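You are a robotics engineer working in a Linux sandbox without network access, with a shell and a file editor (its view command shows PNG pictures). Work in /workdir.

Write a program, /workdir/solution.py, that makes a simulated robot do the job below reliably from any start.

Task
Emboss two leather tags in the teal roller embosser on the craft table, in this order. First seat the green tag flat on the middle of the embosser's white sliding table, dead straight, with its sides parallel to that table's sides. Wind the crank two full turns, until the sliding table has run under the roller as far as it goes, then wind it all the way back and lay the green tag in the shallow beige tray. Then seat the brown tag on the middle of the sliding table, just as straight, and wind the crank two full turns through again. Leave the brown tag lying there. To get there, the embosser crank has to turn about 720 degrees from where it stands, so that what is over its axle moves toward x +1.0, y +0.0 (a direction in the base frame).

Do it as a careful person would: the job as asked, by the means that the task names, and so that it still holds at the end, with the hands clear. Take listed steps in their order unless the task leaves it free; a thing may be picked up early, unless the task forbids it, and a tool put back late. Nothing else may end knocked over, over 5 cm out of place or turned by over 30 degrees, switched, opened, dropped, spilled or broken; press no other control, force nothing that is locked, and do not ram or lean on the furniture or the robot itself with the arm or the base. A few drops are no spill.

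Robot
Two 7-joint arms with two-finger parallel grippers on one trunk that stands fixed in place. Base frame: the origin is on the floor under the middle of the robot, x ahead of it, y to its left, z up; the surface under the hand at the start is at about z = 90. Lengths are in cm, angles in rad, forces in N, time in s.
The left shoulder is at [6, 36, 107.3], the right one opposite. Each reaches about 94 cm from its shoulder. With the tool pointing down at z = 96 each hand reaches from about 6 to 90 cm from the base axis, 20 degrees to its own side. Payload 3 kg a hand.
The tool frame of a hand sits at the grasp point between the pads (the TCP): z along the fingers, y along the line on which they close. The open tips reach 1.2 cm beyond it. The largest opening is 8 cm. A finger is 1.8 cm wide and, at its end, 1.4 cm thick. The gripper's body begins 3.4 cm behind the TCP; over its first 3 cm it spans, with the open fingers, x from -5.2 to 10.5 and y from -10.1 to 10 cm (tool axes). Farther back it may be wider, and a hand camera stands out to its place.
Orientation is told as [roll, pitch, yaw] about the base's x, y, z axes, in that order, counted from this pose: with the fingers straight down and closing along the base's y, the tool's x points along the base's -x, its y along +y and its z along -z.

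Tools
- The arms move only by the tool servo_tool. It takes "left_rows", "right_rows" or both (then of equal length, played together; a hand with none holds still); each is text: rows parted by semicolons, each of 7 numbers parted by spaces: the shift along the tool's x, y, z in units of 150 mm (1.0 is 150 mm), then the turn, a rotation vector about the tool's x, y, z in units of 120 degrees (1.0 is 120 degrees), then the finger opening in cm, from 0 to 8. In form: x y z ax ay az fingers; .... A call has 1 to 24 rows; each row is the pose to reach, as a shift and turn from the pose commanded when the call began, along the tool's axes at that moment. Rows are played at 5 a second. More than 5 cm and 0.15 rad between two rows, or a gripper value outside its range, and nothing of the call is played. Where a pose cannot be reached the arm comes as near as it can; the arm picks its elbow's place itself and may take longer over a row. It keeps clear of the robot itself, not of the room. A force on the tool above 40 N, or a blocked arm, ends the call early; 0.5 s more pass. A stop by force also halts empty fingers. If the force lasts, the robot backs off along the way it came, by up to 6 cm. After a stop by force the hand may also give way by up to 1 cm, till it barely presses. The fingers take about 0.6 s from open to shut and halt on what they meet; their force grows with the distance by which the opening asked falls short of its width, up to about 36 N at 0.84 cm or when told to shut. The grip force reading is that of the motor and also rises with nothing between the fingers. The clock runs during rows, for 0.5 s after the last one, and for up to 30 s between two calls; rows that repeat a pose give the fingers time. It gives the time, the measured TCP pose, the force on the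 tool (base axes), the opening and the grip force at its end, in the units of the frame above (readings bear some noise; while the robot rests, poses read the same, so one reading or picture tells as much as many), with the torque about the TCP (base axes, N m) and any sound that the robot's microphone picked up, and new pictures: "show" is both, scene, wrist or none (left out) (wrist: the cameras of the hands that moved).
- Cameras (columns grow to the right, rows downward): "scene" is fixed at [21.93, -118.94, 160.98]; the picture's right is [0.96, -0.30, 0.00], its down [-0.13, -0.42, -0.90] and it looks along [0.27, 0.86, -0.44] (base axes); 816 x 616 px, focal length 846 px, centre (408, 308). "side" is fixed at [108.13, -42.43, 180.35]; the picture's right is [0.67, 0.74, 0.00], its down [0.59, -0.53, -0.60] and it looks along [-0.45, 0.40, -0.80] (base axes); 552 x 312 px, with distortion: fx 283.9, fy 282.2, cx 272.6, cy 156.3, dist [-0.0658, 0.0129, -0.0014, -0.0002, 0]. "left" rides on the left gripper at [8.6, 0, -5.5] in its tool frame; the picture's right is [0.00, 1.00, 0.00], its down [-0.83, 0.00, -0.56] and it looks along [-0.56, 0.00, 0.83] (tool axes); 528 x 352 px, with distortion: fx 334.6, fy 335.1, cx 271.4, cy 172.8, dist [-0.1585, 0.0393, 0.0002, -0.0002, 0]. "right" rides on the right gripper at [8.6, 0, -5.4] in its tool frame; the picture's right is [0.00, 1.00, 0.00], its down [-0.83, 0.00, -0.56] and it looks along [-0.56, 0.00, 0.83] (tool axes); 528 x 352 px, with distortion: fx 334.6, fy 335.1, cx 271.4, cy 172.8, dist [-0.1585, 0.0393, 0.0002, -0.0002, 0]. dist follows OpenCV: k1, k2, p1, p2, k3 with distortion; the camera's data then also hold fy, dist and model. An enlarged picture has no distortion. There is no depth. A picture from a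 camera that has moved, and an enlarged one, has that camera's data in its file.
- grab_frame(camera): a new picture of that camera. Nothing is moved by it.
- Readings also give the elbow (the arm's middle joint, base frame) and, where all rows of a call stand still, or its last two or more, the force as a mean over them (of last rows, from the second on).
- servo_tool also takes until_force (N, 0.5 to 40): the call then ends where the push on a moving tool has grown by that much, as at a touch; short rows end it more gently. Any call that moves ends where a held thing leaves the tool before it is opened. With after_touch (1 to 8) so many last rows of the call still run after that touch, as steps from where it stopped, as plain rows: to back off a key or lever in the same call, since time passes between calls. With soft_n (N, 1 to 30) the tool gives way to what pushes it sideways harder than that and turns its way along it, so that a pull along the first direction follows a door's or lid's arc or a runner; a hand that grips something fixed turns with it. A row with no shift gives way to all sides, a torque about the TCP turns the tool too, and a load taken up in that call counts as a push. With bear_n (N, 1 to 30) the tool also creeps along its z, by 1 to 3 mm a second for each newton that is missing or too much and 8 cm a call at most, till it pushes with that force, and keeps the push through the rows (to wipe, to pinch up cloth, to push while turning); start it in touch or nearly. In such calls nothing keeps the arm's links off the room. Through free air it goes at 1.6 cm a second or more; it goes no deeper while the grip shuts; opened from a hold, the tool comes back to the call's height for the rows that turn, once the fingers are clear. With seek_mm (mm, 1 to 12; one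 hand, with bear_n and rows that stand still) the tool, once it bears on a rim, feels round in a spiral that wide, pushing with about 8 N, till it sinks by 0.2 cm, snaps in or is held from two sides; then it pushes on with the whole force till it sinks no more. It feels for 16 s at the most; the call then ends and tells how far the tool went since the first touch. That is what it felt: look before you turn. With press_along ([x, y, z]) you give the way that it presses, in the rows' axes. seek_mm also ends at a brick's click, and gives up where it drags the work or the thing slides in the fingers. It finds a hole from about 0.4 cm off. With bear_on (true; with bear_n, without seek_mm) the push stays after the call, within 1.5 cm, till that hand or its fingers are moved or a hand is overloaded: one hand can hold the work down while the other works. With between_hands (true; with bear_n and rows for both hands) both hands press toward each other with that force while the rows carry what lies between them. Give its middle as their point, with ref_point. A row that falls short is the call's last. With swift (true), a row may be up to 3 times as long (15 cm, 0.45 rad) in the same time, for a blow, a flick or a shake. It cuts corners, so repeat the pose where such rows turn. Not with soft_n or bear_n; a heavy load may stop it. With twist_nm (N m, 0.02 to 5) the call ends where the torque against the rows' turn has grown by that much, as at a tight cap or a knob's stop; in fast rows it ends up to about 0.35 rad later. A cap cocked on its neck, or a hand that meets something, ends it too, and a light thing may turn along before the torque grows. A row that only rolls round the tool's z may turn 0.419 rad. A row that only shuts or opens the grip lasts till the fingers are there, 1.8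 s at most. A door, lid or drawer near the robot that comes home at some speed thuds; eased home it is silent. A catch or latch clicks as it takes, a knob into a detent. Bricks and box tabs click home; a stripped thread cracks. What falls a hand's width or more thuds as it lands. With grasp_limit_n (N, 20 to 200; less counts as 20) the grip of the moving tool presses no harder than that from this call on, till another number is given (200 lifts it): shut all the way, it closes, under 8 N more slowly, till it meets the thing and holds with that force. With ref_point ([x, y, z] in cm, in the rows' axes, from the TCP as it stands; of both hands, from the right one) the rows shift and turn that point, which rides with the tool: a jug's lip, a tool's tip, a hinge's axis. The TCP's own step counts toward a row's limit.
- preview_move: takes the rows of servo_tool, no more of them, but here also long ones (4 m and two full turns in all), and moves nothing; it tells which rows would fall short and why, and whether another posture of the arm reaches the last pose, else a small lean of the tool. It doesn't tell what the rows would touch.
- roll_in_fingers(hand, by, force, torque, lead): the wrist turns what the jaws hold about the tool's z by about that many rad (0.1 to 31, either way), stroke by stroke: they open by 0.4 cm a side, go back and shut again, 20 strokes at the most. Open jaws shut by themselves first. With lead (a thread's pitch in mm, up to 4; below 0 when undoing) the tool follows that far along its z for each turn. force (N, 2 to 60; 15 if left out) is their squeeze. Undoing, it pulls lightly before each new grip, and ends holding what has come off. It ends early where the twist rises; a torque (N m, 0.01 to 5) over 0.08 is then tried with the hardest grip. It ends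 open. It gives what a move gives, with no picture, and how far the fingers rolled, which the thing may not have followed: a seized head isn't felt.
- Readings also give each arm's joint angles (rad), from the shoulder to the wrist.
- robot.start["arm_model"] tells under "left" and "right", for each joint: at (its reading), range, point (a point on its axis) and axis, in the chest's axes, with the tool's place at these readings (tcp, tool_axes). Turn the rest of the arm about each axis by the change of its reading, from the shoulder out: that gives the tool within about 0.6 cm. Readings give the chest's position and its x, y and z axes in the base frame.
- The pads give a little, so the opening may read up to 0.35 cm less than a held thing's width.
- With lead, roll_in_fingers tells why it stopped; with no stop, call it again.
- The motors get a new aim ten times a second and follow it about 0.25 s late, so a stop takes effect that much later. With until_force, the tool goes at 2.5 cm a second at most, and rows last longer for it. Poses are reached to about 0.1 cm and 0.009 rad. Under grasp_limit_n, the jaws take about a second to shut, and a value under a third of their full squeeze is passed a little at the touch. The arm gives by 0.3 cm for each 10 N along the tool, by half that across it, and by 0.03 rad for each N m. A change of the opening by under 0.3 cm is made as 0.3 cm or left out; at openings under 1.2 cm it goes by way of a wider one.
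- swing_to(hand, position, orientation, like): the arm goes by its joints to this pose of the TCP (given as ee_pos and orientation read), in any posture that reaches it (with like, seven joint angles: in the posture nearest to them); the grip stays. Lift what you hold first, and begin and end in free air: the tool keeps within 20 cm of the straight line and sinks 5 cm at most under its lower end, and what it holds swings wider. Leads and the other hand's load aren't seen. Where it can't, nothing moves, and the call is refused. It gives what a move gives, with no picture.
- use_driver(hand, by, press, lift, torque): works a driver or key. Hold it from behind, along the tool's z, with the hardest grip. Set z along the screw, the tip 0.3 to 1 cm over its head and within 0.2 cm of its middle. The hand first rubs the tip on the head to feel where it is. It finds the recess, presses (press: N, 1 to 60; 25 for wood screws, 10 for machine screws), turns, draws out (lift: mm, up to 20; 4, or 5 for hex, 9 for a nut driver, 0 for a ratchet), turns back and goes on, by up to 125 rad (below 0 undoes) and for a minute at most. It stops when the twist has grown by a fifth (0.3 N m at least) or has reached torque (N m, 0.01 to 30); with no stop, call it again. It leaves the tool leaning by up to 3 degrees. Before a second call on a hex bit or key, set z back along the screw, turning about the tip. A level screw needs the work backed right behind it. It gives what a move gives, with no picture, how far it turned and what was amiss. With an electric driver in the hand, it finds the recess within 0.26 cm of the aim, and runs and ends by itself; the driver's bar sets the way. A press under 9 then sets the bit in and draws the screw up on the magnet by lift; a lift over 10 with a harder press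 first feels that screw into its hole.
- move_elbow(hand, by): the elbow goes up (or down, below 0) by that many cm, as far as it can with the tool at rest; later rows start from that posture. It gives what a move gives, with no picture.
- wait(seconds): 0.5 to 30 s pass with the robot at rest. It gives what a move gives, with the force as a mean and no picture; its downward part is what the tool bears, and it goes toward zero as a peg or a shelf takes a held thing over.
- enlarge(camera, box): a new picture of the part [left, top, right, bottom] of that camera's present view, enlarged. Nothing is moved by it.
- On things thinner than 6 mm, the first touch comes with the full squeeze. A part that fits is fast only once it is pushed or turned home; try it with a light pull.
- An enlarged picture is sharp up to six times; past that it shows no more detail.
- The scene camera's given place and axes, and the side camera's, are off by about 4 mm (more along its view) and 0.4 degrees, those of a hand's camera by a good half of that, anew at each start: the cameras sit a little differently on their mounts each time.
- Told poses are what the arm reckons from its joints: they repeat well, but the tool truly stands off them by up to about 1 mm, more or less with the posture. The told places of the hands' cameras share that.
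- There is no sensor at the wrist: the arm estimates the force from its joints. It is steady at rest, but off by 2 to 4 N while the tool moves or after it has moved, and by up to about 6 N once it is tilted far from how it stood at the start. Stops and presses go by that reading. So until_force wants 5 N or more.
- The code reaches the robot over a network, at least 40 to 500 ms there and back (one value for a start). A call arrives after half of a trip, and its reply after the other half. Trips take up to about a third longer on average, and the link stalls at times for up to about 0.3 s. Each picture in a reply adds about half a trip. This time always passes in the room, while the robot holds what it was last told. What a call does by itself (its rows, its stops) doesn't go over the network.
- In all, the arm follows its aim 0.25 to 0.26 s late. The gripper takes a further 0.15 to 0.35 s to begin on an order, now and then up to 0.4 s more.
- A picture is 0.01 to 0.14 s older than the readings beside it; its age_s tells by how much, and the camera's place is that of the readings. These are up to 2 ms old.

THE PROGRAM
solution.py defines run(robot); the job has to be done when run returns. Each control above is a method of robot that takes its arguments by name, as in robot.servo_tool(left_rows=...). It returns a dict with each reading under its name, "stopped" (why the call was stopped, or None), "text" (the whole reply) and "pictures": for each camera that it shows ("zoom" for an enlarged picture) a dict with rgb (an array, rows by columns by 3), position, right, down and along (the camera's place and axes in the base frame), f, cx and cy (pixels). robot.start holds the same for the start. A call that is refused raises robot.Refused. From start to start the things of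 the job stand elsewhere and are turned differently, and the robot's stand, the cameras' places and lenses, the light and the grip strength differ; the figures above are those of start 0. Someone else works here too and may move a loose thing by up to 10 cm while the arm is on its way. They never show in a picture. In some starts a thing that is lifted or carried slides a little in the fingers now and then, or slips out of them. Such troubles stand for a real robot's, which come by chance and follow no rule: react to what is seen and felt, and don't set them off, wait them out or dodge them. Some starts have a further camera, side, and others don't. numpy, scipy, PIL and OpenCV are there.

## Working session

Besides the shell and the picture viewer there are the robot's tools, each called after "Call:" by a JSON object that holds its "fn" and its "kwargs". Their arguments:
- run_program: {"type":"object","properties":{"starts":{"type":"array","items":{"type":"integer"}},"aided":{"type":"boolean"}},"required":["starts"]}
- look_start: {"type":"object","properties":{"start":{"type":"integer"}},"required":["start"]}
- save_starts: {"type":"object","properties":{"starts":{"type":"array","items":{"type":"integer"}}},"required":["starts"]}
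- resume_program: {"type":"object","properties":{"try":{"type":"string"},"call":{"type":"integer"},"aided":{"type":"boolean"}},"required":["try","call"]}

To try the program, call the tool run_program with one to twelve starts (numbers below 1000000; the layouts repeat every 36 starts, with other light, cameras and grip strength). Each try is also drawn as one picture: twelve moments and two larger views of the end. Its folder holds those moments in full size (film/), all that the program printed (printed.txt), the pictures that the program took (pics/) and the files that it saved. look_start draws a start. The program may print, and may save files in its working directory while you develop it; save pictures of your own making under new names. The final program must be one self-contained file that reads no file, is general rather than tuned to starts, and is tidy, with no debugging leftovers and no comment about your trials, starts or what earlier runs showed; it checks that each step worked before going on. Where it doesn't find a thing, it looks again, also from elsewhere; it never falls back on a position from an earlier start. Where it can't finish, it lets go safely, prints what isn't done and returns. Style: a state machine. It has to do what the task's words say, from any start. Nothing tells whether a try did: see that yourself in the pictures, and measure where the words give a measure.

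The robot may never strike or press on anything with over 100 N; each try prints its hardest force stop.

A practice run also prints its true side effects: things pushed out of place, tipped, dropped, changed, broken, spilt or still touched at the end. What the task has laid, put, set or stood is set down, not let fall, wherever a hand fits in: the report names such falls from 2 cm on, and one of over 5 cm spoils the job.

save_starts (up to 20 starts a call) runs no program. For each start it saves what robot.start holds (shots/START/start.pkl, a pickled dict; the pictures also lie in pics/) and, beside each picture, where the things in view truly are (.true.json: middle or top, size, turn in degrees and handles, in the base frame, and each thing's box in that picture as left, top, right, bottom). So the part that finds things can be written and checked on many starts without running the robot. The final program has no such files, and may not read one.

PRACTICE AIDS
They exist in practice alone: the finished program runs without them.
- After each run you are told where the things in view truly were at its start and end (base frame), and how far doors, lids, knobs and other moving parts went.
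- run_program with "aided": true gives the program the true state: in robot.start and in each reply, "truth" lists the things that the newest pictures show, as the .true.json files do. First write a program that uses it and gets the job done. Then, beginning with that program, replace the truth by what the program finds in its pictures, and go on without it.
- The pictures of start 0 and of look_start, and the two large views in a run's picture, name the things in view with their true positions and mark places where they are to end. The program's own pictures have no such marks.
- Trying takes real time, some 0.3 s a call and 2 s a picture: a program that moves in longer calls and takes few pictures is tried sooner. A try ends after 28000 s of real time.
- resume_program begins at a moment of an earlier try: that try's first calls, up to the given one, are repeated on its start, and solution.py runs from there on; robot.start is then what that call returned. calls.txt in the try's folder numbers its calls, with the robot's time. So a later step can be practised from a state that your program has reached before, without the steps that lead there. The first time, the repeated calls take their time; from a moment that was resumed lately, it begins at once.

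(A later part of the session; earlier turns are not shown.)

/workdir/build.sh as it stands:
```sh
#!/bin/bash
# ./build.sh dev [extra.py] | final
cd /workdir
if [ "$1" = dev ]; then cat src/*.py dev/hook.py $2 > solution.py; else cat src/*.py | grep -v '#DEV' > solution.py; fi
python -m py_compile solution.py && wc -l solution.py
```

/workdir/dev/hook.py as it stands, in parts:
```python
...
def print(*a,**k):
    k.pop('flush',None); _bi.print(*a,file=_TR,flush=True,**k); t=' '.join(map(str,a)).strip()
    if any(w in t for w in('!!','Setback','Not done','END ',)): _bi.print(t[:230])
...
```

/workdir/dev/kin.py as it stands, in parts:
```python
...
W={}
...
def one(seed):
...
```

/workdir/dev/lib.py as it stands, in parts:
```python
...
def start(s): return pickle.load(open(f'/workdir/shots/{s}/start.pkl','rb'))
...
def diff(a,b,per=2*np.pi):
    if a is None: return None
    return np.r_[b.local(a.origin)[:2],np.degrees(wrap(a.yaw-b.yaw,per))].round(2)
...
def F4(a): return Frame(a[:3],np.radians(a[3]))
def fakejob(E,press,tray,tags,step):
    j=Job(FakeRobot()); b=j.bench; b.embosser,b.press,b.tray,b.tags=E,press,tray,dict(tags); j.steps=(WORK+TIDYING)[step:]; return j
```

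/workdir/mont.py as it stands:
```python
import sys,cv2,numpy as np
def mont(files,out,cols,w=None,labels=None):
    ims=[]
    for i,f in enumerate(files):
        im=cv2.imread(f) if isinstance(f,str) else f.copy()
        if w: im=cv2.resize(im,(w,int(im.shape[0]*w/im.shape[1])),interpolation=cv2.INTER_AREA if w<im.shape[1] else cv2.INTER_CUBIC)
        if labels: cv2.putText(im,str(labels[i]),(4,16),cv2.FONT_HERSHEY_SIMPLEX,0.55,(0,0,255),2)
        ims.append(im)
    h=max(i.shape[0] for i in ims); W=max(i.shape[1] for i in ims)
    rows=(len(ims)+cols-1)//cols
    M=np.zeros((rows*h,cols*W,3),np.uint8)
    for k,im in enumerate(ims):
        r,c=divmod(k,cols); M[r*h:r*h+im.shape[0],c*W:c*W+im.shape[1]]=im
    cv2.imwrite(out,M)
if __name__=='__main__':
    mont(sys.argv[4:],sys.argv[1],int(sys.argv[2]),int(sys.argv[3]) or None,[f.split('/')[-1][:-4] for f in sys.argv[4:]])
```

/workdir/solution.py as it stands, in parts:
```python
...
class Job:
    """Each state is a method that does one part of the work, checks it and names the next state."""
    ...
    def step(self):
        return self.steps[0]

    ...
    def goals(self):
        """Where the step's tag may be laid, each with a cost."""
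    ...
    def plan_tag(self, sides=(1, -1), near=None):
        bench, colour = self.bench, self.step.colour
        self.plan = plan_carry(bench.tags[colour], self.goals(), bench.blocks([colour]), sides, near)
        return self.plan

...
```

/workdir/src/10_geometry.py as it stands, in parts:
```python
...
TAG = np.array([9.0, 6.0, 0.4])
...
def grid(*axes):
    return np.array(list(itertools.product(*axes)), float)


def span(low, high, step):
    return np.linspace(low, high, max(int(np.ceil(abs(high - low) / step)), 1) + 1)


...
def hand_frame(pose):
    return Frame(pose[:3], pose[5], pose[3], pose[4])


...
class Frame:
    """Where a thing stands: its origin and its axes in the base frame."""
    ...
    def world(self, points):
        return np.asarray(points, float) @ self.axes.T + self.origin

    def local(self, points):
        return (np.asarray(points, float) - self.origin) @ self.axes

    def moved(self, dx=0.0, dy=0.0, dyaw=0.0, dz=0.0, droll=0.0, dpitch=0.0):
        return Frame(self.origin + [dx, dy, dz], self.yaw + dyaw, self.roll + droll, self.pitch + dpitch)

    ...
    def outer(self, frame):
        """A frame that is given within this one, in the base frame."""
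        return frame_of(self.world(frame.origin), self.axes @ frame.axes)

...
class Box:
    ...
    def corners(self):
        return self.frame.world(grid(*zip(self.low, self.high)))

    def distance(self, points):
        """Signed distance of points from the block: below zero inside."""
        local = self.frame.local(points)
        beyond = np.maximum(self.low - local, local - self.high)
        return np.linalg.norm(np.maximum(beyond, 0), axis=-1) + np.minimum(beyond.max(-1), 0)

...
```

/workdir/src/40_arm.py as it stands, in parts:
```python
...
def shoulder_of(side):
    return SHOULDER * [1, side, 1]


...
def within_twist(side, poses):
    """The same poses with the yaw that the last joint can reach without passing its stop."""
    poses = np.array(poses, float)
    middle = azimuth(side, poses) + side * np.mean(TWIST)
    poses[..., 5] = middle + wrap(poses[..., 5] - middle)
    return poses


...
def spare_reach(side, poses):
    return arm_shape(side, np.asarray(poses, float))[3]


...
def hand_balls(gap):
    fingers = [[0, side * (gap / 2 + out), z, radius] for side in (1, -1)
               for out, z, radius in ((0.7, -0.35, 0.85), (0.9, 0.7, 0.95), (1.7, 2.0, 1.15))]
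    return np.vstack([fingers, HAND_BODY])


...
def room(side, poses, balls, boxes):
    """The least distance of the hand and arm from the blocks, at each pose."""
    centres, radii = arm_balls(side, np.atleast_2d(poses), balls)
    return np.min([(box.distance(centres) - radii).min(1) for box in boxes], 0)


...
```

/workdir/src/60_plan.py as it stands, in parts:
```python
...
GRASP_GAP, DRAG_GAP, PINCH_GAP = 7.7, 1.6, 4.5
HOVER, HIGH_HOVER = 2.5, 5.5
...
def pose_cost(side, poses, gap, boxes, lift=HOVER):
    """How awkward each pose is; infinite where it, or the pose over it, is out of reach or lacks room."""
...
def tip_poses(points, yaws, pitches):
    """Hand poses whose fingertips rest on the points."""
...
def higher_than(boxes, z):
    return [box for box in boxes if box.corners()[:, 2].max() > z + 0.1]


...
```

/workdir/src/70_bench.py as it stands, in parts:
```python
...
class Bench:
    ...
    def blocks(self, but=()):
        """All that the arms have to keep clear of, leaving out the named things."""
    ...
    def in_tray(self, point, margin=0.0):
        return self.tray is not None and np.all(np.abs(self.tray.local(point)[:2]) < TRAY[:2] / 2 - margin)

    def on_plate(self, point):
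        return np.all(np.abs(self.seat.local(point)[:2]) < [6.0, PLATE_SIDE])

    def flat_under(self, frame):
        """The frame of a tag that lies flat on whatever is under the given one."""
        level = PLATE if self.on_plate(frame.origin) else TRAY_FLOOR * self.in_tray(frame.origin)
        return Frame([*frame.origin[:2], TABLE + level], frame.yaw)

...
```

```bash
cd /workdir && cat > dev/stress_seek.py <<'E'

# ---- dev: no side camera, one forced look around, a false place for the brown tag
_fl=Job.first_look
def _first(self):
    self.bench.robot.start['pictures'].pop('side',None); return _fl(self)
Job.first_look=_first
_sv=Job.survey; _ONCE=[True]
def _survey(self):
    if _ONCE[0]: _ONCE[0]=False; return 'look_around'
    out=_sv(self); b=self.bench
    if out=='find_tag': b.tags['brown']=Frame(b.embosser.world([-12,-24,0]),0.3)
    return out
Job.survey=_survey
E
./build.sh dev dev/stress_seek.py; cat /tmp/kin_b.txt
```

```text
1745 solution.py
36 0 ok drops 2 drags 0 slides 2 rows 1654 spare 2.0 gap 30.9 tray 0.0 0 cpu 30 
37 1 ok drops 0 drags 1 slides 2 rows 1577 spare 2.4 gap 15.7 tray 0.0 0 cpu 22 
38 2 ok drops 3 drags 6 slides 2 rows 2404 spare -0.1 gap 18.6 tray 0.0 0 cpu 47 
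39 3 ok drops 4 drags 0 slides 2 rows 2041 spare 2.6 gap 16.8 tray 0.0 0 cpu 36 
40 4 ok drops 0 drags 0 slides 2 rows 1451 spare 2.6 gap 18.8 tray 1.4 0 cpu 19 
41 5 ok drops 1 drags 3 slides 2 rows 2017 spare 1.3 gap 18.8 tray 0.0 -12 cpu 32 
42 6 ok drops 1 drags 1 slides 2 rows 1753 spare 0.9 gap 25.9 tray 1.0 0 cpu 27 
43 7 ok drops 3 drags 0 slides 2 rows 1829 spare -0.1 gap 16.6 tray 0.0 0 cpu 34 
44 8 ok drops 2 drags 0 slides 4 rows 1795 spare 1.5 gap 19.6 tray 1.0 0 cpu 23 
45 9 ok drops 1 drags 0 slides 2 rows 1698 spare 1.3 gap 10.3 tray 0.0 0 cpu 24 
46 10 ok drops 0 drags 0 slides 2 rows 1490 spare 0.5 gap 25.8 tray 0.0 0 cpu 20 
47 11 ok drops 4 drags 1 slides 2 rows 2201 spare 0.9 gap 16.1 tray 0.0 0 cpu 33 
48 12 ok drops 3 drags 2 slides 2 rows 2025 spare 0.3 gap 18.5 tray 0.0 0 cpu 30 
49 13 ok drops 0 drags 0 slides 0 rows 1247 spare 0.0 gap 20.0 tray 0.0 0 cpu 17 
50 14 ok drops 2 drags 1 slides 2 rows 1712 spare 1.9 gap 18.6 tray 0.0 0 cpu 33 
51 15 ok drops 2 drags 0 slides 2 rows 1686 spare 1.2 gap 9.5 tray 0.0 0 cpu 26 
52 16 ok drops 2 drags 0 slides 2 rows 1895 spare -0.2 gap 12.4 tray 0.0 0 cpu 31 
53 17 ok drops 4 drags 0 slides 2 rows 1963 spare 2.3 gap 11.4 tray 0.0 0 cpu 33 
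54 18 ok drops 2 drags 0 slides 2 rows 1679 spare -0.4 gap 21.1 tray 2.2 0 cpu 25 
55 19 ok drops 0 drags 0 slides 2 rows 1413 spare 1.5 gap 27.8 tray 0.0 0 cpu 21 
56 20 ok drops 1 drags 0 slides 2 rows 1541 spare 1.4 gap 26.3 tray 0.0 0 cpu 26 
57 21 ok drops 0 drags 0 slides 2 rows 1395 spare 3.9 gap 26.2 tray 0.0 0 cpu 24 
```

Call:
{"fn": "run_program", "kwargs": {"starts": [20,22,24,26], "aided": true}}

```text
start 20: the program ran to its end; ended at 415 s after 123 calls; force stops 0; side effects: none; picture: runs/021_start20/film.png
truly, at the start (base frame, cm): leather tag middle [52.3, 13.5, 90.2], turned 11.0 degrees; embosser table top [58.5, 0.0, 95.0], turned -90.0 degrees; embosser crank middle [70.0, -14.8, 105.3], turned to 0.0 degrees (shut 0.0, open 720.0); finished work tray top [66.0, -31.0, 90.2], turned -21.0 degrees; leather tag middle [50.6, 32.1, 90.2], turned 24.0 degrees; embosser yoke middle [70.0, 0.0, 101.2], slid to -0.0 (shut 0.0, open 0.8); embosser table middle [63.3, 0.0, 94.5], slid to 0.0 (shut 0.0, open 16.0); embosser roller middle [70.0, 0.0, 97.8], turned to 0.0 degrees (shut 0.0, open 360.0)
truly, at the end (base frame, cm): leather tag middle [66.2, -31.5, 90.6], turned 77.0 degrees; embosser table top [74.5, 0.0, 95.0], turned -90.0 degrees; embosser crank middle [70.0, -14.8, 105.3], turned to 720.0 degrees (shut 0.0, open 720.0); finished work tray top [66.3, -31.2, 90.2], turned -20.0 degrees; leather tag middle [74.3, 0.0, 95.2], turned 90.0 degrees; badge press lever middle [64.2, -63.1, 127.0], turned to -0.0 degrees (shut 0.0, open 65.0); badge press ram middle [64.0, -57.0, 105.1], slid to -0.0 (shut 0.0, open 5.0)
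truly, parts that move: embosser crank turns from 0 (shut) to 720 (open) degrees: 0 at the start, 0 to 720 on the way, 720 at the end; embosser yoke slides from 0 (shut) to 8 (open) mm: -0 at the start, -0 to 0.6 on the way, 0.6 at the end; embosser table slides from 0 (shut) to 160 (open) mm: 0 at the start, 0 to 160 on the way, 160 at the end; embosser roller turns from 0 (shut) to 360 (open) degrees: 0 at the start, -2.4 to 220.5 on the way, 214.6 at the end; badge press lever turns from 0 (shut) to 65 (open) degrees: -0 at the start, -0 to -0 on the way, -0 at the end; badge press ram slides from 0 (shut) to 50 (open) mm: -0 at the start, -0 to -0 on the way, -0 at the end; craft pen drawer slides from 0 (shut) to 368 (open) mm: 0 at the start, 0 to 0 on the way, 0 at the end
END calls 123 t 414.6 max elbow dev 5.4 cpu 54

start 22: the program ran to its end; ended at 370 s after 105 calls; force stops 0; side effects: none; picture: runs/021_start22/film.png
truly, at the start (base frame, cm): leather tag middle [76.9, 23.6, 90.2], turned -125.0 degrees; embosser table top [58.5, 0.0, 95.0], turned -90.0 degrees; embosser crank middle [70.0, -14.7, 105.3], turned to 0.0 degrees (shut 0.0, open 720.0); finished work tray top [81.1, -34.9, 90.2], turned 0.0 degrees; leather tag middle [65.9, 26.0, 90.2], turned -162.0 degrees; embosser yoke middle [70.0, 0.0, 101.2], slid to -0.0 (shut 0.0, open 0.8); embosser roller middle [70.0, 0.0, 97.8], turned to 0.0 degrees (shut 0.0, open 360.0); embosser table middle [63.3, 0.0, 94.5], slid to 0.0 (shut 0.0, open 16.0); badge press lever middle [64.2, -63.1, 127.0], turned to -0.0 degrees (shut 0.0, open 65.0); badge press ram middle [64.0, -57.0, 105.1], slid to -0.0 (shut 0.0, open 5.0)
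truly, at the end (base frame, cm): leather tag middle [80.8, -34.6, 90.6], turned -90.0 degrees; embosser table top [74.5, 0.0, 95.0], turned -90.0 degrees; embosser crank middle [70.0, -14.7, 105.3], turned to 720.0 degrees (shut 0.0, open 720.0); finished work tray top [81.2, -35.1, 90.2], turned 0.0 degrees; leather tag middle [74.4, 0.0, 95.2], turned -90.0 degrees; badge press lever middle [64.2, -63.1, 127.0], turned to -0.0 degrees (shut 0.0, open 65.0); badge press ram middle [64.0, -57.0, 105.1], slid to -0.0 (shut 0.0, open 5.0)
truly, parts that move: embosser crank turns from 0 (shut) to 720 (open) degrees: 0 at the start, 0 to 720 on the way, 720 at the end; embosser yoke slides from 0 (shut) to 8 (open) mm: -0 at the start, -0 to 0.6 on the way, 0.6 at the end; embosser roller turns from 0 (shut) to 360 (open) degrees: 0 at the start, -2.5 to 216.4 on the way, 215.9 at the end; embosser table slides from 0 (shut) to 160 (open) mm: 0 at the start, 0 to 160 on the way, 160 at the end; badge press lever turns from 0 (shut) to 65 (open) degrees: -0 at the start, -0 to -0 on the way, -0 at the end; badge press ram slides from 0 (shut) to 50 (open) mm: -0 at the start, -0 to -0 on the way, -0 at the end; craft pen drawer slides from 0 (shut) to 368 (open) mm: 0 at the start, 0 to 0 on the way, 0 at the end
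END calls 105 t 370.3 max elbow dev 4.4 cpu 52

start 24: the program ran to its end; ended at 499 s after 150 calls; force stops 0; side effects: none; picture: runs/021_start24/film.png
truly, at the start (base frame, cm): leather tag middle [75.6, 24.1, 90.2], turned -52.0 degrees; embosser table top [53.5, 5.0, 95.0], turned -90.0 degrees; embosser crank middle [65.0, -9.7, 105.3], turned to 0.0 degrees (shut 0.0, open 720.0); finished work tray top [60.7, -22.8, 90.2], turned -3.0 degrees; leather tag middle [56.9, 34.8, 90.2], turned -122.0 degrees; embosser yoke middle [65.0, 5.0, 101.2], slid to -0.0 (shut 0.0, open 0.8); badge press lever middle [59.2, -58.1, 127.0], turned to -0.0 degrees (shut 0.0, open 65.0); embosser table middle [58.3, 5.0, 94.5], slid to 0.0 (shut 0.0, open 16.0); embosser roller middle [65.0, 5.0, 97.8], turned to 0.0 degrees (shut 0.0, open 360.0); badge press ram middle [59.0, -52.0, 105.1], slid to -0.0 (shut 0.0, open 5.0); finished work tray middle [60.7, -22.8, 92.0], turned -3.0 degrees
truly, at the end (base frame, cm): leather tag middle [61.6, -23.4, 90.6], turned 93.0 degrees; embosser table top [69.5, 5.0, 95.0], turned -90.0 degrees; embosser crank middle [65.0, -9.7, 105.3], turned to 720.0 degrees (shut 0.0, open 720.0); finished work tray top [61.5, -23.4, 90.2], turned -1.0 degrees; leather tag middle [69.4, 5.0, 95.2], turned -90.0 degrees; badge press lever middle [59.2, -58.1, 127.0], turned to -0.0 degrees (shut 0.0, open 65.0); badge press ram middle [59.0, -52.0, 105.1], slid to -0.0 (shut 0.0, open 5.0)
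truly, parts that move: embosser crank turns from 0 (shut) to 720 (open) degrees: 0 at the start, 0 to 720 on the way, 720 at the end; embosser yoke slides from 0 (shut) to 8 (open) mm: -0 at the start, -0 to 0.6 on the way, 0.6 at the end; badge press lever turns from 0 (shut) to 65 (open) degrees: -0 at the start, -0 to -0 on the way, -0 at the end; embosser table slides from 0 (shut) to 160 (open) mm: 0 at the start, 0 to 160 on the way, 160 at the end; embosser roller turns from 0 (shut) to 360 (open) degrees: 0 at the start, -2.3 to 222.1 on the way, 216.1 at the end; badge press ram slides from 0 (shut) to 50 (open) mm: -0 at the start, -0 to -0 on the way, -0 at the end; craft pen drawer slides from 0 (shut) to 368 (open) mm: 0 at the start, 0 to 0 on the way, 0 at the end
END calls 150 t 498.8 max elbow dev 7.6 cpu 63

start 26: the program ran to its end; ended at 452 s after 131 calls; force stops 0; side effects: none; picture: runs/021_start26/film.png
truly, at the start (base frame, cm): leather tag middle [53.9, 21.0, 90.2], turned -21.0 degrees; embosser table top [53.5, 0.0, 95.0], turned -90.0 degrees; embosser crank middle [65.0, -14.8, 105.3], turned to 0.0 degrees (shut 0.0, open 720.0); finished work tray top [47.2, -29.0, 90.2], turned 0.0 degrees; leather tag middle [51.1, 33.0, 90.2], turned -48.0 degrees; embosser yoke middle [65.0, 0.0, 101.2], slid to -0.0 (shut 0.0, open 0.8); embosser roller middle [65.0, 0.0, 97.8], turned to 0.0 degrees (shut 0.0, open 360.0); embosser table middle [58.3, 0.0, 94.5], slid to 0.0 (shut 0.0, open 16.0); finished work tray middle [47.2, -29.0, 92.0], turned 0.0 degrees; badge press ram middle [59.0, -57.0, 105.1], slid to -0.0 (shut 0.0, open 5.0)
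truly, at the end (base frame, cm): leather tag middle [47.3, -29.7, 90.6], turned 102.0 degrees; embosser table top [69.5, 0.0, 95.0], turned -90.0 degrees; embosser crank middle [65.0, -14.8, 105.3], turned to 720.0 degrees (shut 0.0, open 720.0); finished work tray top [47.0, -29.5, 90.2], turned 0.0 degrees; leather tag middle [69.3, 0.1, 95.2], turned -90.0 degrees; badge press lever middle [59.2, -63.1, 127.0], turned to -0.0 degrees (shut 0.0, open 65.0); badge press ram middle [59.0, -57.0, 105.1], slid to -0.0 (shut 0.0, open 5.0); finished work tray middle [47.0, -29.5, 92.0], turned 0.0 degrees
truly, parts that move: embosser crank turns from 0 (shut) to 720 (open) degrees: 0 at the start, 0 to 720 on the way, 720 at the end; embosser yoke slides from 0 (shut) to 8 (open) mm: -0 at the start, -0 to 0.6 on the way, 0.6 at the end; embosser roller turns from 0 (shut) to 360 (open) degrees: 0 at the start, -2.4 to 218.7 on the way, 214.9 at the end; embosser table slides from 0 (shut) to 160 (open) mm: 0 at the start, 0 to 160 on the way, 160 at the end; badge press ram slides from 0 (shut) to 50 (open) mm: -0 at the start, -0 to -0 on the way, -0 at the end; badge press lever turns from 0 (shut) to 65 (open) degrees: -0 at the start, -0 to -0 on the way, -0 at the end; craft pen drawer slides from 0 (shut) to 368 (open) mm: 0 at the start, 0 to 0 on the way, 0 at the end
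!!STOP 87 stopped in row 5 (left hand): the held thing left the tool; the commanded pose is now the measured one [51.2  33.07 93.71 -0.    0.    0.73] [0.6, 1.1, -2.6]
END calls 131 t 451.3 max elbow dev 6.8 cpu 56
```

```bash
cd /workdir; for s in 20 22 24 26; do echo == $s; grep -o '^\[[a-z_]*' runs/021_start$s/trace.txt | tr -d '[' | tr '\n' ' '; echo; grep -h "lies" runs/021_start$s/trace.txt | sed 's/.*The/The/'; done; tail -n +23 /tmp/kin_b.txt
```

```text
== 20
look_around survey find_tag pick_tag carry_tag lay_tag check_seat clear_tray clear_tray take_crank wind check_wind clear_tray wind check_wind find_tag pick_tag carry_tag lay_tag check_tray find_tag seek_tag find_tag pick_tag carry_tag lay_tag check_seat clear_tray take_crank wind check_wind return_tray return_tray withdraw 
The green tag lies 0.03 cm off the middle and 0.63 degrees off straight.
The brown tag lies 0.12 cm off the middle and 0.31 degrees off straight.
== 22
look_around survey find_tag pick_tag carry_tag lay_tag check_seat clear_tray take_crank wind check_wind clear_tray wind check_wind find_tag pick_tag carry_tag lay_tag check_tray find_tag seek_tag find_tag pick_tag carry_tag lay_tag check_seat clear_tray take_crank wind check_wind return_tray withdraw 
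The green tag lies 0.13 cm off the middle and 0.43 degrees off straight.
The brown tag lies 0.02 cm off the middle and 0.03 degrees off straight.
== 24
look_around survey find_tag pick_tag carry_tag lay_tag check_seat clear_tray clear_tray clear_tray take_crank wind check_wind clear_tray wind check_wind find_tag pick_tag carry_tag lay_tag check_tray find_tag seek_tag find_tag pick_tag carry_tag lay_tag check_seat clear_tray take_crank wind check_wind return_tray return_tray return_tray withdraw 
The green tag lies 0.12 cm off the middle and 0.28 degrees off straight.
The brown tag lies 0.06 cm off the middle and 0.10 degrees off straight.
== 26
look_around survey find_tag pick_tag carry_tag lay_tag check_seat clear_tray clear_tray take_crank wind check_wind clear_tray wind check_wind find_tag pick_tag carry_tag lay_tag check_tray find_tag seek_tag find_tag pick_tag lost_tag find_tag pick_tag carry_tag lay_tag check_seat clear_tray take_crank wind check_wind return_tray return_tray withdraw 
The green tag lies 0.11 cm off the middle and 0.21 degrees off straight.
The brown tag lies 0.11 cm off the middle and 0.12 degrees off straight.
58 22 ok drops 1 drags 0 slides 0 rows 1350 spare 0.7 gap 27.1 tray 0.0 0 cpu 24 
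59 23 ok drops 3 drags 1 slides 2 rows 1926 spare 2.3 gap 19.7 tray 0.0 -12 cpu 40 
60 24 ok drops 0 drags 0 slides 2 rows 1569 spare 2.6 gap 15.8 tray 0.0 0 cpu 27 
61 25 ok drops 3 drags 2 slides 2 rows 1978 spare 2.2 gap 19.1 tray 0.0 0 cpu 38 
62 26 ok drops 3 drags 0 slides 2 rows 1767 spare 2.7 gap 16.6 tray 0.0 0 cpu 34 
63 27 ok drops 2 drags 1 slides 2 rows 1902 spare 0.5 gap 18.7 tray 1.0 0 cpu 41 
64 28 ok drops 0 drags 0 slides 3 rows 1568 spare 0.3 gap 15.2 tray 2.0 0 cpu 23 
65 29 ok drops 2 drags 2 slides 2 rows 1977 spare -0.2 gap 21.6 tray 1.4 0 cpu 35 
66 30 ok drops 5 drags 0 slides 2 rows 2002 spare 0.1 gap 26.2 tray 0.0 0 cpu 40 
67 31 ok drops 1 drags 1 slides 2 rows 1749 spare 2.6 gap 20.1 tray 0.0 0 cpu 28 
68 32 ok drops 4 drags 3 slides 2 rows 2121 spare 1.8 gap 12.6 tray 1.4 0 cpu 46 
69 33 ok drops 2 drags 2 slides 2 rows 1772 spare 2.6 gap 25.9 tray 1.0 0 cpu 30 
70 34 ok drops 3 drags 0 slides 2 rows 1792 spare 0.2 gap 25.8 tray 0.0 0 cpu 54 
71 35 ok drops 3 drags 0 slides 2 rows 1803 spare 0.4 gap 24.3 tray 1.0 0 cpu 31 
72 0 ok drops 5 drags 2 slides 2 rows 2211 spare 1.4 gap 17.8 tray 0.0 0 cpu 45 
73 1 ok drops 2 drags 0 slides 2 rows 1717 spare 2.7 gap 15.5 tray 0.0 0 cpu 32 
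74 2 ok drops 5 drags 4 slides 2 rows 2827 spare -0.1 gap 16.3 tray 0.0 0 cpu 75 
75 3 ok drops 5 drags 0 slides 2 rows 2054 spare 1.8 gap 16.8 tray 0.0 0 cpu 47 
76 4 ok drops 4 drags 1 slides 2 rows 2021 spare 2.7 gap 18.8 tray 0.0 12 cpu 35 
77 5 ok drops 5 drags 1 slides 2 rows 2089 spare 0.3 gap 18.8 tray 2.0 0 cpu 49 
78 6 ok drops 0 drags 0 slides 3 rows 1662 spare 2.7 gap 25.7 tray 1.0 0 cpu 22 
79 7 ok drops 5 drags 2 slides 2 rows 2246 spare -0.2 gap 27.9 tray 0.0 0 cpu 58 
80 8 ok drops 1 drags 2 slides 4 rows 1804 spare 0.5 gap 19.6 tray 1.0 0 cpu 27 
81 9 ok drops 5 drags 1 slides 2 rows 2217 spare 1.7 gap 12.6 tray 0.0 0 cpu 47 
82 10 ok drops 3 drags 0 slides 2 rows 1800 spare 0.9 gap 25.8 tray 0.0 0 cpu 35 
83 11 ok drops 5 drags 1 slides 2 rows 2180 spare 1.9 gap 17.2 tray 0.0 0 cpu 53 
84 12 FAIL drops 4 drags 2 slides 2 rows 1668 spare 0.0 gap 18.5 tray 0.0 0 cpu 37 {"Setback in drag_tag: the green tag is out of the hands' reach": 6}
85 13 ok drops 3 drags 2 slides 0 rows 1722 spare 0.0 gap 30.3 tray 0.0 0 cpu 46 
86 14 ok drops 5 drags 1 slides 2 rows 2117 spare 1.3 gap 8.9 tray 0.0 0 cpu 45 
87 15 ok drops 5 drags 0 slides 2 rows 1937 spare 2.5 gap 25.9 tray 0.0 0 cpu 42 
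88 16 FAIL drops 4 drags 0 slides 1 rows 1611 spare 0.1 gap 17.2 tray 4.2 12 cpu 37 {"Setback in drag_tag: the green tag is out of the hands' reach": 6, 'Setback in return_tray: the tray cannot be slid': 6}
89 17 ok drops 5 drags 2 slides 2 rows 2271 spare 1.9 gap 10.4 tray 0.0 0 cpu 47 
90 18 ok drops 5 drags 0 slides 2 rows 2113 spare 0.2 gap 21.7 tray 2.2 0 cpu 51 
91 19 ok drops 5 drags 2 slides 2 rows 2288 spare 1.5 gap 14.0 tray 0.0 0 cpu 46 
92 20 ok drops 3 drags 2 slides 2 rows 1836 spare 1.6 gap 26.3 tray 0.0 0 cpu 42 
93 21 ok drops 4 drags 0 slides 0 rows 1726 spare 0.3 gap 26.2 tray 0.0 0 cpu 42 
94 22 ok drops 5 drags 0 slides 0 rows 1893 spare 0.7 gap 27.1 tray 0.0 0 cpu 59 
95 23 ok drops 3 drags 0 slides 2 rows 1844 spare 2.2 gap 24.3 tray 1.0 0 cpu 33 
```

```bash
cd /workdir && export OMP_NUM_THREADS=1 OPENBLAS_NUM_THREADS=1; python dev/kin.py 84 | cut -c1-200 | tail -42; python dev/kin.py 88 | cut -c1-200 | tail -58 | head -30; tail -n +61 /tmp/kin_b.txt; cat dev/lib.py
```

```text
[pick_tag]    touch [0. 0. 0.] [0. 0. 0.]
[carry_tag] 
[lost_tag] The tag is not in the fingers.

[find_tag] [[65.3, -48.3, 90.0, -56.8], [78.2, 9.9, 90.0, 9.0]]
[pick_tag] 
[drag_tag] Setback in drag_tag: the green tag is out of the hands' reach

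[recover] 
[find_tag] [[65.3, -48.3, 90.0, -56.8], [78.2, 9.9, 90.0, 9.0]]
[pick_tag] 
[drag_tag] Setback in drag_tag: the green tag is out of the hands' reach

[recover] 
[find_tag] [[65.3, -48.3, 90.0, -56.8], [78.2, 9.9, 90.0, 9.0]]
[pick_tag] 
[drag_tag] Setback in drag_tag: the green tag is out of the hands' reach

[recover] 
[find_tag] [[65.3, -48.3, 90.0, -56.8], [78.2, 9.9, 90.0, 9.0]]
[pick_tag] 
[drag_tag] Setback in drag_tag: the green tag is out of the hands' reach

[recover] 
[find_tag] [[65.3, -48.3, 90.0, -56.8], [78.2, 9.9, 90.0, 9.0]]
[pick_tag] 
[drag_tag] Setback in drag_tag: the green tag is out of the hands' reach

[recover] 
[find_tag] [[65.3, -48.3, 90.0, -56.8], [78.2, 9.9, 90.0, 9.0]]
[pick_tag] 
[drag_tag] Setback in drag_tag: the green tag is out of the hands' reach
Not done: lay the green tag in the tray.
Not done: seat the brown tag on the sliding table.
Not done: wind the brown tag through.

[recover] 
[return_tray]    pinch 0.3 [0. 2. 0.]   surprise [0. 0. 0.]
[return_tray] Done: leave the tray where it stood.

[withdraw] Done: take the hands clear.

[pick_tag]    touch [0. 0. 0.] [0. 0. 0.]
[carry_tag] 
[lost_tag] The tag is not in the fingers.

[find_tag] [[32.4, -46.5, 90.0, -37.6], [55.4, -6.4, 90.0, 32.0]]
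[pick_tag] 
[drag_tag] Setback in drag_tag: the green tag is out of the hands' reach

[recover] 
[find_tag] [[32.4, -46.5, 90.0, -37.6], [55.4, -6.4, 90.0, 32.0]]
[pick_tag] 
[drag_tag] Setback in drag_tag: the green tag is out of the hands' reach

[recover] 
[find_tag] [[32.4, -46.5, 90.0, -37.6], [55.4, -6.4, 90.0, 32.0]]
[pick_tag] 
[drag_tag] Setback in drag_tag: the green tag is out of the hands' reach

[recover] 
[find_tag] [[32.4, -46.5, 90.0, -37.6], [55.4, -6.4, 90.0, 32.0]]
[pick_tag] 
[drag_tag] Setback in drag_tag: the green tag is out of the hands' reach

[recover] 
[find_tag] [[32.4, -46.5, 90.0, -37.6], [55.4, -6.4, 90.0, 32.0]]
[pick_tag] 
[drag_tag] Setback in drag_tag: the green tag is out of the hands' reach

[recover] 
[find_tag] [[32.4, -46.5, 90.0, -37.6], [55.4, -6.4, 90.0, 32.0]]
96 24 ok drops 5 drags 4 slides 2 rows 2501 spare 1.4 gap 15.8 tray 0.0 0 cpu 60 
97 25 ok drops 5 drags 1 slides 2 rows 2051 spare 2.1 gap 30.8 tray 0.0 0 cpu 37 
import sys,pickle,time,glob,json
sys.path.insert(0,'/workdir'); sys.path.insert(0,'/workdir/dev')
for _f in sorted(glob.glob('/workdir/src/*.py')): exec(compile(open(_f).read(),_f,'exec'))
from mont import mont
def truth(s):
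    import truth as T
    L=T.layout(s)
    if 'tray' not in L:
        for f in glob.glob(f'/workdir/shots/{s}/pics/*.true.json'):
            for t in json.load(open(f))['things']:
                if t['name']=='finished work tray' and 'top' in t: L['tray']=(np.array(t['top'][:2]),np.radians(t['yaw']))
    o=L['o'].copy(); o[2]=90
    out={'E':Frame(o,L['yaw'])}; out['press']=Frame(out['E'].world([0,-57,0]),L['yaw'])
    if 'tray' in L: out['tray']=Frame([*L['tray'][0],90],L['tray'][1])
    for n,t in zip(('green','brown'),L['tags']): out[n]=Frame([*t['centre'][:2],90],np.radians(t['yaw']+90))
    return out
def start(s): return pickle.load(open(f'/workdir/shots/{s}/start.pkl','rb'))
def start_views(s,cal=True,side=True):
    d=start(s); V={}
    for k,p in d['pictures'].items():
        if k in('left','right'):
            pose=np.r_[d[k+'_ee_pos'],d[k+'_orientation']]; f=hand_frame(pose)
            off=camera_offset(View(p),pose) if cal else np.zeros(3)
            V[k]=View(p,finger_blocks(f,8),f.axes@off,camera_tint(View(p),pose))
        elif side or k!='side': V[k]=View(p)
    return V
def diff(a,b,per=2*np.pi):
    if a is None: return None
    return np.r_[b.local(a.origin)[:2],np.degrees(wrap(a.yaw-b.yaw,per))].round(2)
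def bgr(v): return np.dstack([v.blue,v.green,v.red]).astype(np.uint8)
def drawboxes(v,boxes,im=None,col=(0,0,255),s=1):
    if im is None: im=cv2.resize(bgr(v),None,fx=s,fy=s,interpolation=cv2.INTER_CUBIC)
    for b in boxes:
        C=b.corners()
        for i in range(8):
            for j in range(i):
                if bin(i^j).count('1')==1:
                    px,ok=v.project(np.linspace(C[i],C[j],15)); px=(px[ok]+.5)*s-.5
                    if len(px)>1: cv2.polylines(im,[np.round(px*16).astype(np.int32)],False,col,1,cv2.LINE_AA,4)
    return im
def runlog(name):
    d=sorted(glob.glob(f'/workdir/runs/{name}*'),key=len)[0]; L=pickle.load(open(d+'/log.pkl','rb')); L['s']=int(d.split('start')[1]); L['T']=truth(L['s']%36); L['dir']=d
    tints={w['hand']:camera_tint(View(w['pic']),w['pose']) for w in L['views'][:2]}
    for w in L['views']:
        w['tint']=tints[w['hand']]
        f=hand_frame(w['pose']); w['get']=(lambda w=w,f=f:View(w['pic'],finger_blocks(f,w['gap']),f.axes@w['off'],w['tint']))
    return L
np.set_printoptions(suppress=True,linewidth=170)
class FakeRobot:
    start={}
    class Refused(Exception): pass
def F4(a): return Frame(a[:3],np.radians(a[3]))
def fakejob(E,press,tray,tags,step):
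    j=Job(FakeRobot()); b=j.bench; b.embosser,b.press,b.tray,b.tags=E,press,tray,dict(tags); j.steps=(WORK+TIDYING)[step:]; return j
```

```bash
cd /workdir && export OMP_NUM_THREADS=1 OPENBLAS_NUM_THREADS=1; cat > dev/deadend.py <<'E'
# deadend.py SEED: run kin until the first 'out of reach', pickle the bench state and draw it
import sys; _a=sys.argv[1]; sys.argv=['x']; __name__='k'
exec(open('/workdir/dev/kin.py').read())
class Halt(BaseException): pass
_pd=plan_drag
def plan_drag(*a):
    p=_pd(*a)
    if p is None:
        j=W['job']; b=j.bench
        pickle.dump(dict(E=[*b.embosser.origin,np.degrees(b.embosser.yaw)],press=[*b.press.origin,np.degrees(b.press.yaw)],tray=[*b.tray.origin,np.degrees(b.tray.yaw)],tags={c:[*t.origin,np.degrees(t.yaw)] for c,t in b.tags.items()},pts=b.table_points,step=9-len(j.steps),shift=j.tray_shift),open(f'/tmp/dead{_a}.pkl','wb')); raise Halt
    return p
try: one(int(_a))
except Halt: print('saved')
E
python dev/deadend.py 84 & python dev/deadend.py 88; wait; cat > dev/plot.py <<'E'
def plan_img(b,centre,size=70,s=7,extra=()):
    im=np.full((size*s,size*s,3),255,np.uint8)
    def px(p): p=np.atleast_2d(p); return np.c_[(centre[1]-p[:,1])*s+size*s/2,(centre[0]-p[:,0])*s+size*s/2].astype(np.int32)
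    for x in b.blocks()[1:]:
        h=x.corners()[:,2].max()-90; col=(0,0,255) if h>8 else (200,0,0) if h>1 else (0,150,0)
        cv2.polylines(im,[cv2.convexHull(px(x.corners()))],True,col,1,cv2.LINE_AA)
    cv2.polylines(im,[cv2.convexHull(px(np.array(b.table_points)))],True,(180,180,180),1)
    for sd in(1,-1): cv2.circle(im,tuple(map(int,px(shoulder_of(sd))[0])),8,(0,0,0),-1)
    for p,c in extra: cv2.circle(im,tuple(map(int,px(p)[0])),3,c,-1)
    return im
def load_dead(n):
    d=pickle.load(open(f'/tmp/dead{n}.pkl','rb')); j=fakejob(F4(d['E']),F4(d['press']),F4(d['tray']),{c:F4(t) for c,t in d['tags'].items()},d['step']); j.bench.table_points=d['pts']; j.tray_shift=d['shift']; return j
E
cat > /tmp/d.py <<'E'
exec(open('/workdir/dev/lib.py').read()); exec(open('/workdir/dev/plot.py').read())
ims=[]
for n in (84,88):
    j=load_dead(n); b=j.bench; tag=b.tags['green']; boxes=b.blocks(['green']); blocks=higher_than(boxes,90)
    print(n,b.embosser.local(tag.origin),j.tray_shift)
    touches = grid((0, -2.5, 2.5), (0, -1.5, 1.5), np.radians(np.arange(0, 360, 30)), (0, -0.18, -0.35))
    starts = tip_poses(tag.world(np.c_[touches[:, :2], np.full(len(touches), TAG[2])]), *touches[:, 2:].T)
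    for sd in(1,-1):
        P=within_twist(sd,starts); print(sd,'reach',(spare_reach(sd,P)>=0).sum(),'room',(room(sd,P,hand_balls(DRAG_GAP),blocks)>.35).sum(),'both',np.isfinite(pose_cost(sd,starts,DRAG_GAP,blocks)).sum())
    ims.append(plan_img(b,tag.origin,80))
cv2.imwrite('/workdir/v/dead.png',np.hstack(ims))
E
python /tmp/d.py
```

```text
saved
saved
84 [ 10.12877283 -17.90716472   0.        ] [ 0. -2.  0.]
1 reach 0 room 1 both 0
-1 reach 266 room 0 both 0
88 [-14.30102631 -14.99694043   0.        ] [-3.         -3.          0.21816616]
1 reach 0 room 12 both 0
-1 reach 83 room 12 both 0
```

View /workdir/v/dead.png

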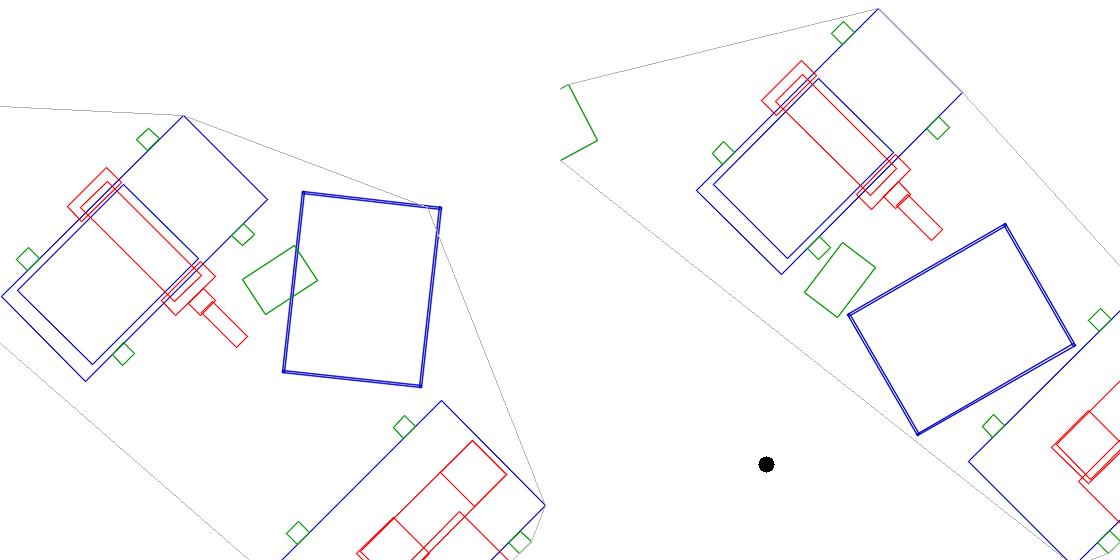

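```bash
cd /workdir && export OMP_NUM_THREADS=1 OPENBLAS_NUM_THREADS=1; tail -n +63 /tmp/kin_b.txt; cat > dev/legs.py <<'E'
# legs.py FROM TO STEP: record the laden routes of each layout with the bench state
import sys; _a=list(map(int,sys.argv[1:4])); sys.argv=['x']; __name__='k'
exec(open('/workdir/dev/kin.py').read())
_rt=route; OUT=[]
def route(side,start,goal,balls,boxes,comfort,laden=False):
    rows=_rt(side,start,goal,balls,boxes,comfort,laden)
    if laden and rows is not None:
        j=W['job']; b=j.bench; f=lambda t:[*t.origin,np.degrees(t.yaw)]
        OUT.append(dict(E=f(b.embosser),press=f(b.press),tray=f(b.tray),tags={c:f(t) for c,t in b.tags.items()},pts=b.table_points,step=9-len(j.steps),shift=j.tray_shift.copy(),path=[f(hand_frame(r).outer(j.hand.held)) for r in rows]))
    return rows
for s in range(*_a):
    OUT.clear(); one(s); pickle.dump(OUT,open(f'/workdir/v/legs{s}.pkl','wb'))
E
pkill -f "kin.py 36"; (python dev/legs.py 0 36 2 > /tmp/l0.txt 2>&1 &); python dev/legs.py 1 36 2 > /tmp/l1.txt 2>&1; sleep 20; cat /tmp/l0.txt /tmp/l1.txt | awk '{print $3}' | sort | uniq -c
```

```text
98 26 ok drops 5 drags 2 slides 2 rows 2183 spare 2.5 gap 16.6 tray 0.0 0 cpu 47 
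99 27 ok drops 3 drags 1 slides 2 rows 1976 spare -0.6 gap 18.7 tray 2.0 0 cpu 38 
     36 ok
```

```bash
cd /workdir && export OMP_NUM_THREADS=1 OPENBLAS_NUM_THREADS=1; cat > dev/dropmap.py <<'E'
# dropmap.py FROM TO STEP: can a tag that falls anywhere along the laden routes be taken up again?
exec(open('/workdir/dev/lib.py').read())
def settle(b,f,rng,colour):
    for k in range(300):
        g=b.flat_under(f.moved(*rng.normal(size=2)*(0.7+k*.03),rng.normal()*.3)); P=g.world(grid(span(-4.5,4.5,.25),span(-3,3,.25),[.2]))
        if min(x.distance(P).min() for x in higher_than(b.blocks([colour]),g.origin[2]))>0.02: return g
    return g
res=[]
for s in range(*map(int,sys.argv[1:4])):
    line_=''
    for d in pickle.load(open(f'/workdir/v/legs{s}.pkl','rb')):
        j=fakejob(F4(d['E']),F4(d['press']),F4(d['tray']),{c:F4(t) for c,t in d['tags'].items()},d['step']); b=j.bench; b.table_points=d['pts']; c=j.step.colour
        path=np.array(d['path']); path[:,3]=np.degrees(np.unwrap(np.radians(path[:,3]))); al=np.r_[0,np.cumsum(np.linalg.norm(np.diff(path[:,:2],axis=0),axis=1)+1e-6)]; rng=np.random.default_rng(s)
        line_+=' %s:'%j.step.target
        for a in np.linspace(0,al[-1],12 if j.step.target=='tray' else 7)[1:-1]:
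            b.tags[c]=tag=settle(b,F4(np.array([np.interp(a,al,col) for col in path.T])),rng,c)
            if j.plan_tag(): r='.'
            else:
                p=plan_drag(tag,j.goals(),b.blocks([c]),(1,-1),b.on_plate if b.on_plate(tag.origin) else b.on_table,HOVER); r='d' if p else 'X'
                if not p:
                    e=dict(d); e['tags']={**d['tags'],c:[*tag.origin,np.degrees(tag.yaw)]}; pickle.dump(e,open(f'/tmp/dead{s}_{d["step"]}_{a:.0f}.pkl','wb'))
            line_+=r
    print(s,line_,flush=True)
E
rm -f /tmp/dead*_*.pkl; (python dev/dropmap.py 0 36 2 > /tmp/m0.txt 2>&1 &); timeout 560 python dev/dropmap.py 1 36 2 > /tmp/m1.txt 2>&1; sort -n /tmp/m0.txt /tmp/m1.txt
```

```text
0  seat:..... tray:...dddddd. seat:...d.
1  seat:...d. tray:....XdXdd. seat:.....
2  seat:.dddd tray:..dddX.... seat:.....
3  seat:...d. tray:...dddXdd. seat:...d.
4  seat:..... tray:.....d.... seat:...d.
5  seat:..... tray:..XXXXXX.. seat:...d.
6  seat:..d.. tray:.....ddd.. seat:..dd.
7  seat:.dd.d tray:..ddXXX... seat:...d.
8  seat:.dd.. tray:....ddd... seat:...d.
9  seat:..... tray:.....ddd.. seat:.....
10  seat:...d. tray:...XXdd... seat:...d.
11  seat:..... tray:..dd.dd... seat:..dd.
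12  seat:..d.. tray:.d.XX..... seat:..d..
13  seat:.d... tray:...dddd.d. seat:..d..
14  seat:..... tray:.......... seat:..dd.
15  seat:..d.. tray:...dXXXdd. seat:...d.
16  seat:..... tray:...XXX.dd. seat:..dd.
17  seat:..d.. tray:...XXdddd. seat:..d..
18  seat:..d.. tray:.d........ seat:..dd.
19  seat:...d. tray:...Xdddddd seat:..dd.
20  seat:..... tray:...dXddddd seat:.....
21  seat:..... tray:...XdXXdd. seat:.....
22  seat:...d. tray:..d.....d. seat:..d..
23  seat:....d tray:..XXddddd. seat:..d.d
24  seat:.ddd. tray:...dddXdd. seat:..d..
25  seat:..d.. tray:...d...d.. seat:..d..
26  seat:..d.. tray:...XXddd.d seat:..d..
27  seat:...d. tray:.dd....... seat:...d.
28  seat:...d. tray:..dddXXX.. seat:...d.
29  seat:..... tray:.dd....d.d seat:...d.
30  seat:...d. tray:...Xdddddd seat:..d..
31  seat:..d.. tray:....XXXd.. seat:...d.
32  seat:..... tray:......d... seat:.....
33  seat:d.... tray:...dddddd. seat:..d..
34  seat:.ddd. tray:..d....... seat:..d..
35  seat:...d. tray:..dd...d.. seat:.....
```

```bash
cd /workdir; export OMP_NUM_THREADS=1 OPENBLAS_NUM_THREADS=1; mkdir -p v/dead && cp /tmp/dead*_*.pkl v/dead/; cat > /tmp/d.py <<'E'
exec(open('/workdir/dev/lib.py').read()); exec(open('/workdir/dev/plot.py').read())
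ims=[]
for f in sorted(glob.glob('/tmp/dead*_*.pkl')):
    n=f[9:-4]; j=load_dead(n); b=j.bench; tag=b.tags['green']; boxes=b.blocks(['green']); blocks=higher_than(boxes,tag.origin[2])
    touches = grid((0, -2.5, 2.5), (0, -1.5, 1.5), np.radians(np.arange(0, 360, 30)), (0, -0.18, -0.35))
    starts = tip_poses(tag.world(np.c_[touches[:, :2], np.full(len(touches), TAG[2])]), *touches[:, 2:].T)
    out=[np.isfinite(pose_cost(sd,starts,DRAG_GAP,blocks)).sum() for sd in(1,-1)]
    print(n,b.embosser.local(tag.origin).round(1),'in tray' if b.in_tray(tag.origin) else '',out)
    im=plan_img(b,tag.origin,56,4); cv2.putText(im,n,(2,12),0,.45,(0,0,0)); ims.append(cv2.copyMakeBorder(im,1,1,1,1,0))
ims=ims[::2][:24]; ims+=[ims[0]*0]*(24-len(ims))
cv2.imwrite('/workdir/v/dead.png',np.vstack([np.hstack(ims[k:k+6]) for k in range(0,24,6)]))
E
python /tmp/d.py | sed 's/np.int64//g' | paste - - | column -t -s$'\t'
```

```text
bash: column: command not found
```

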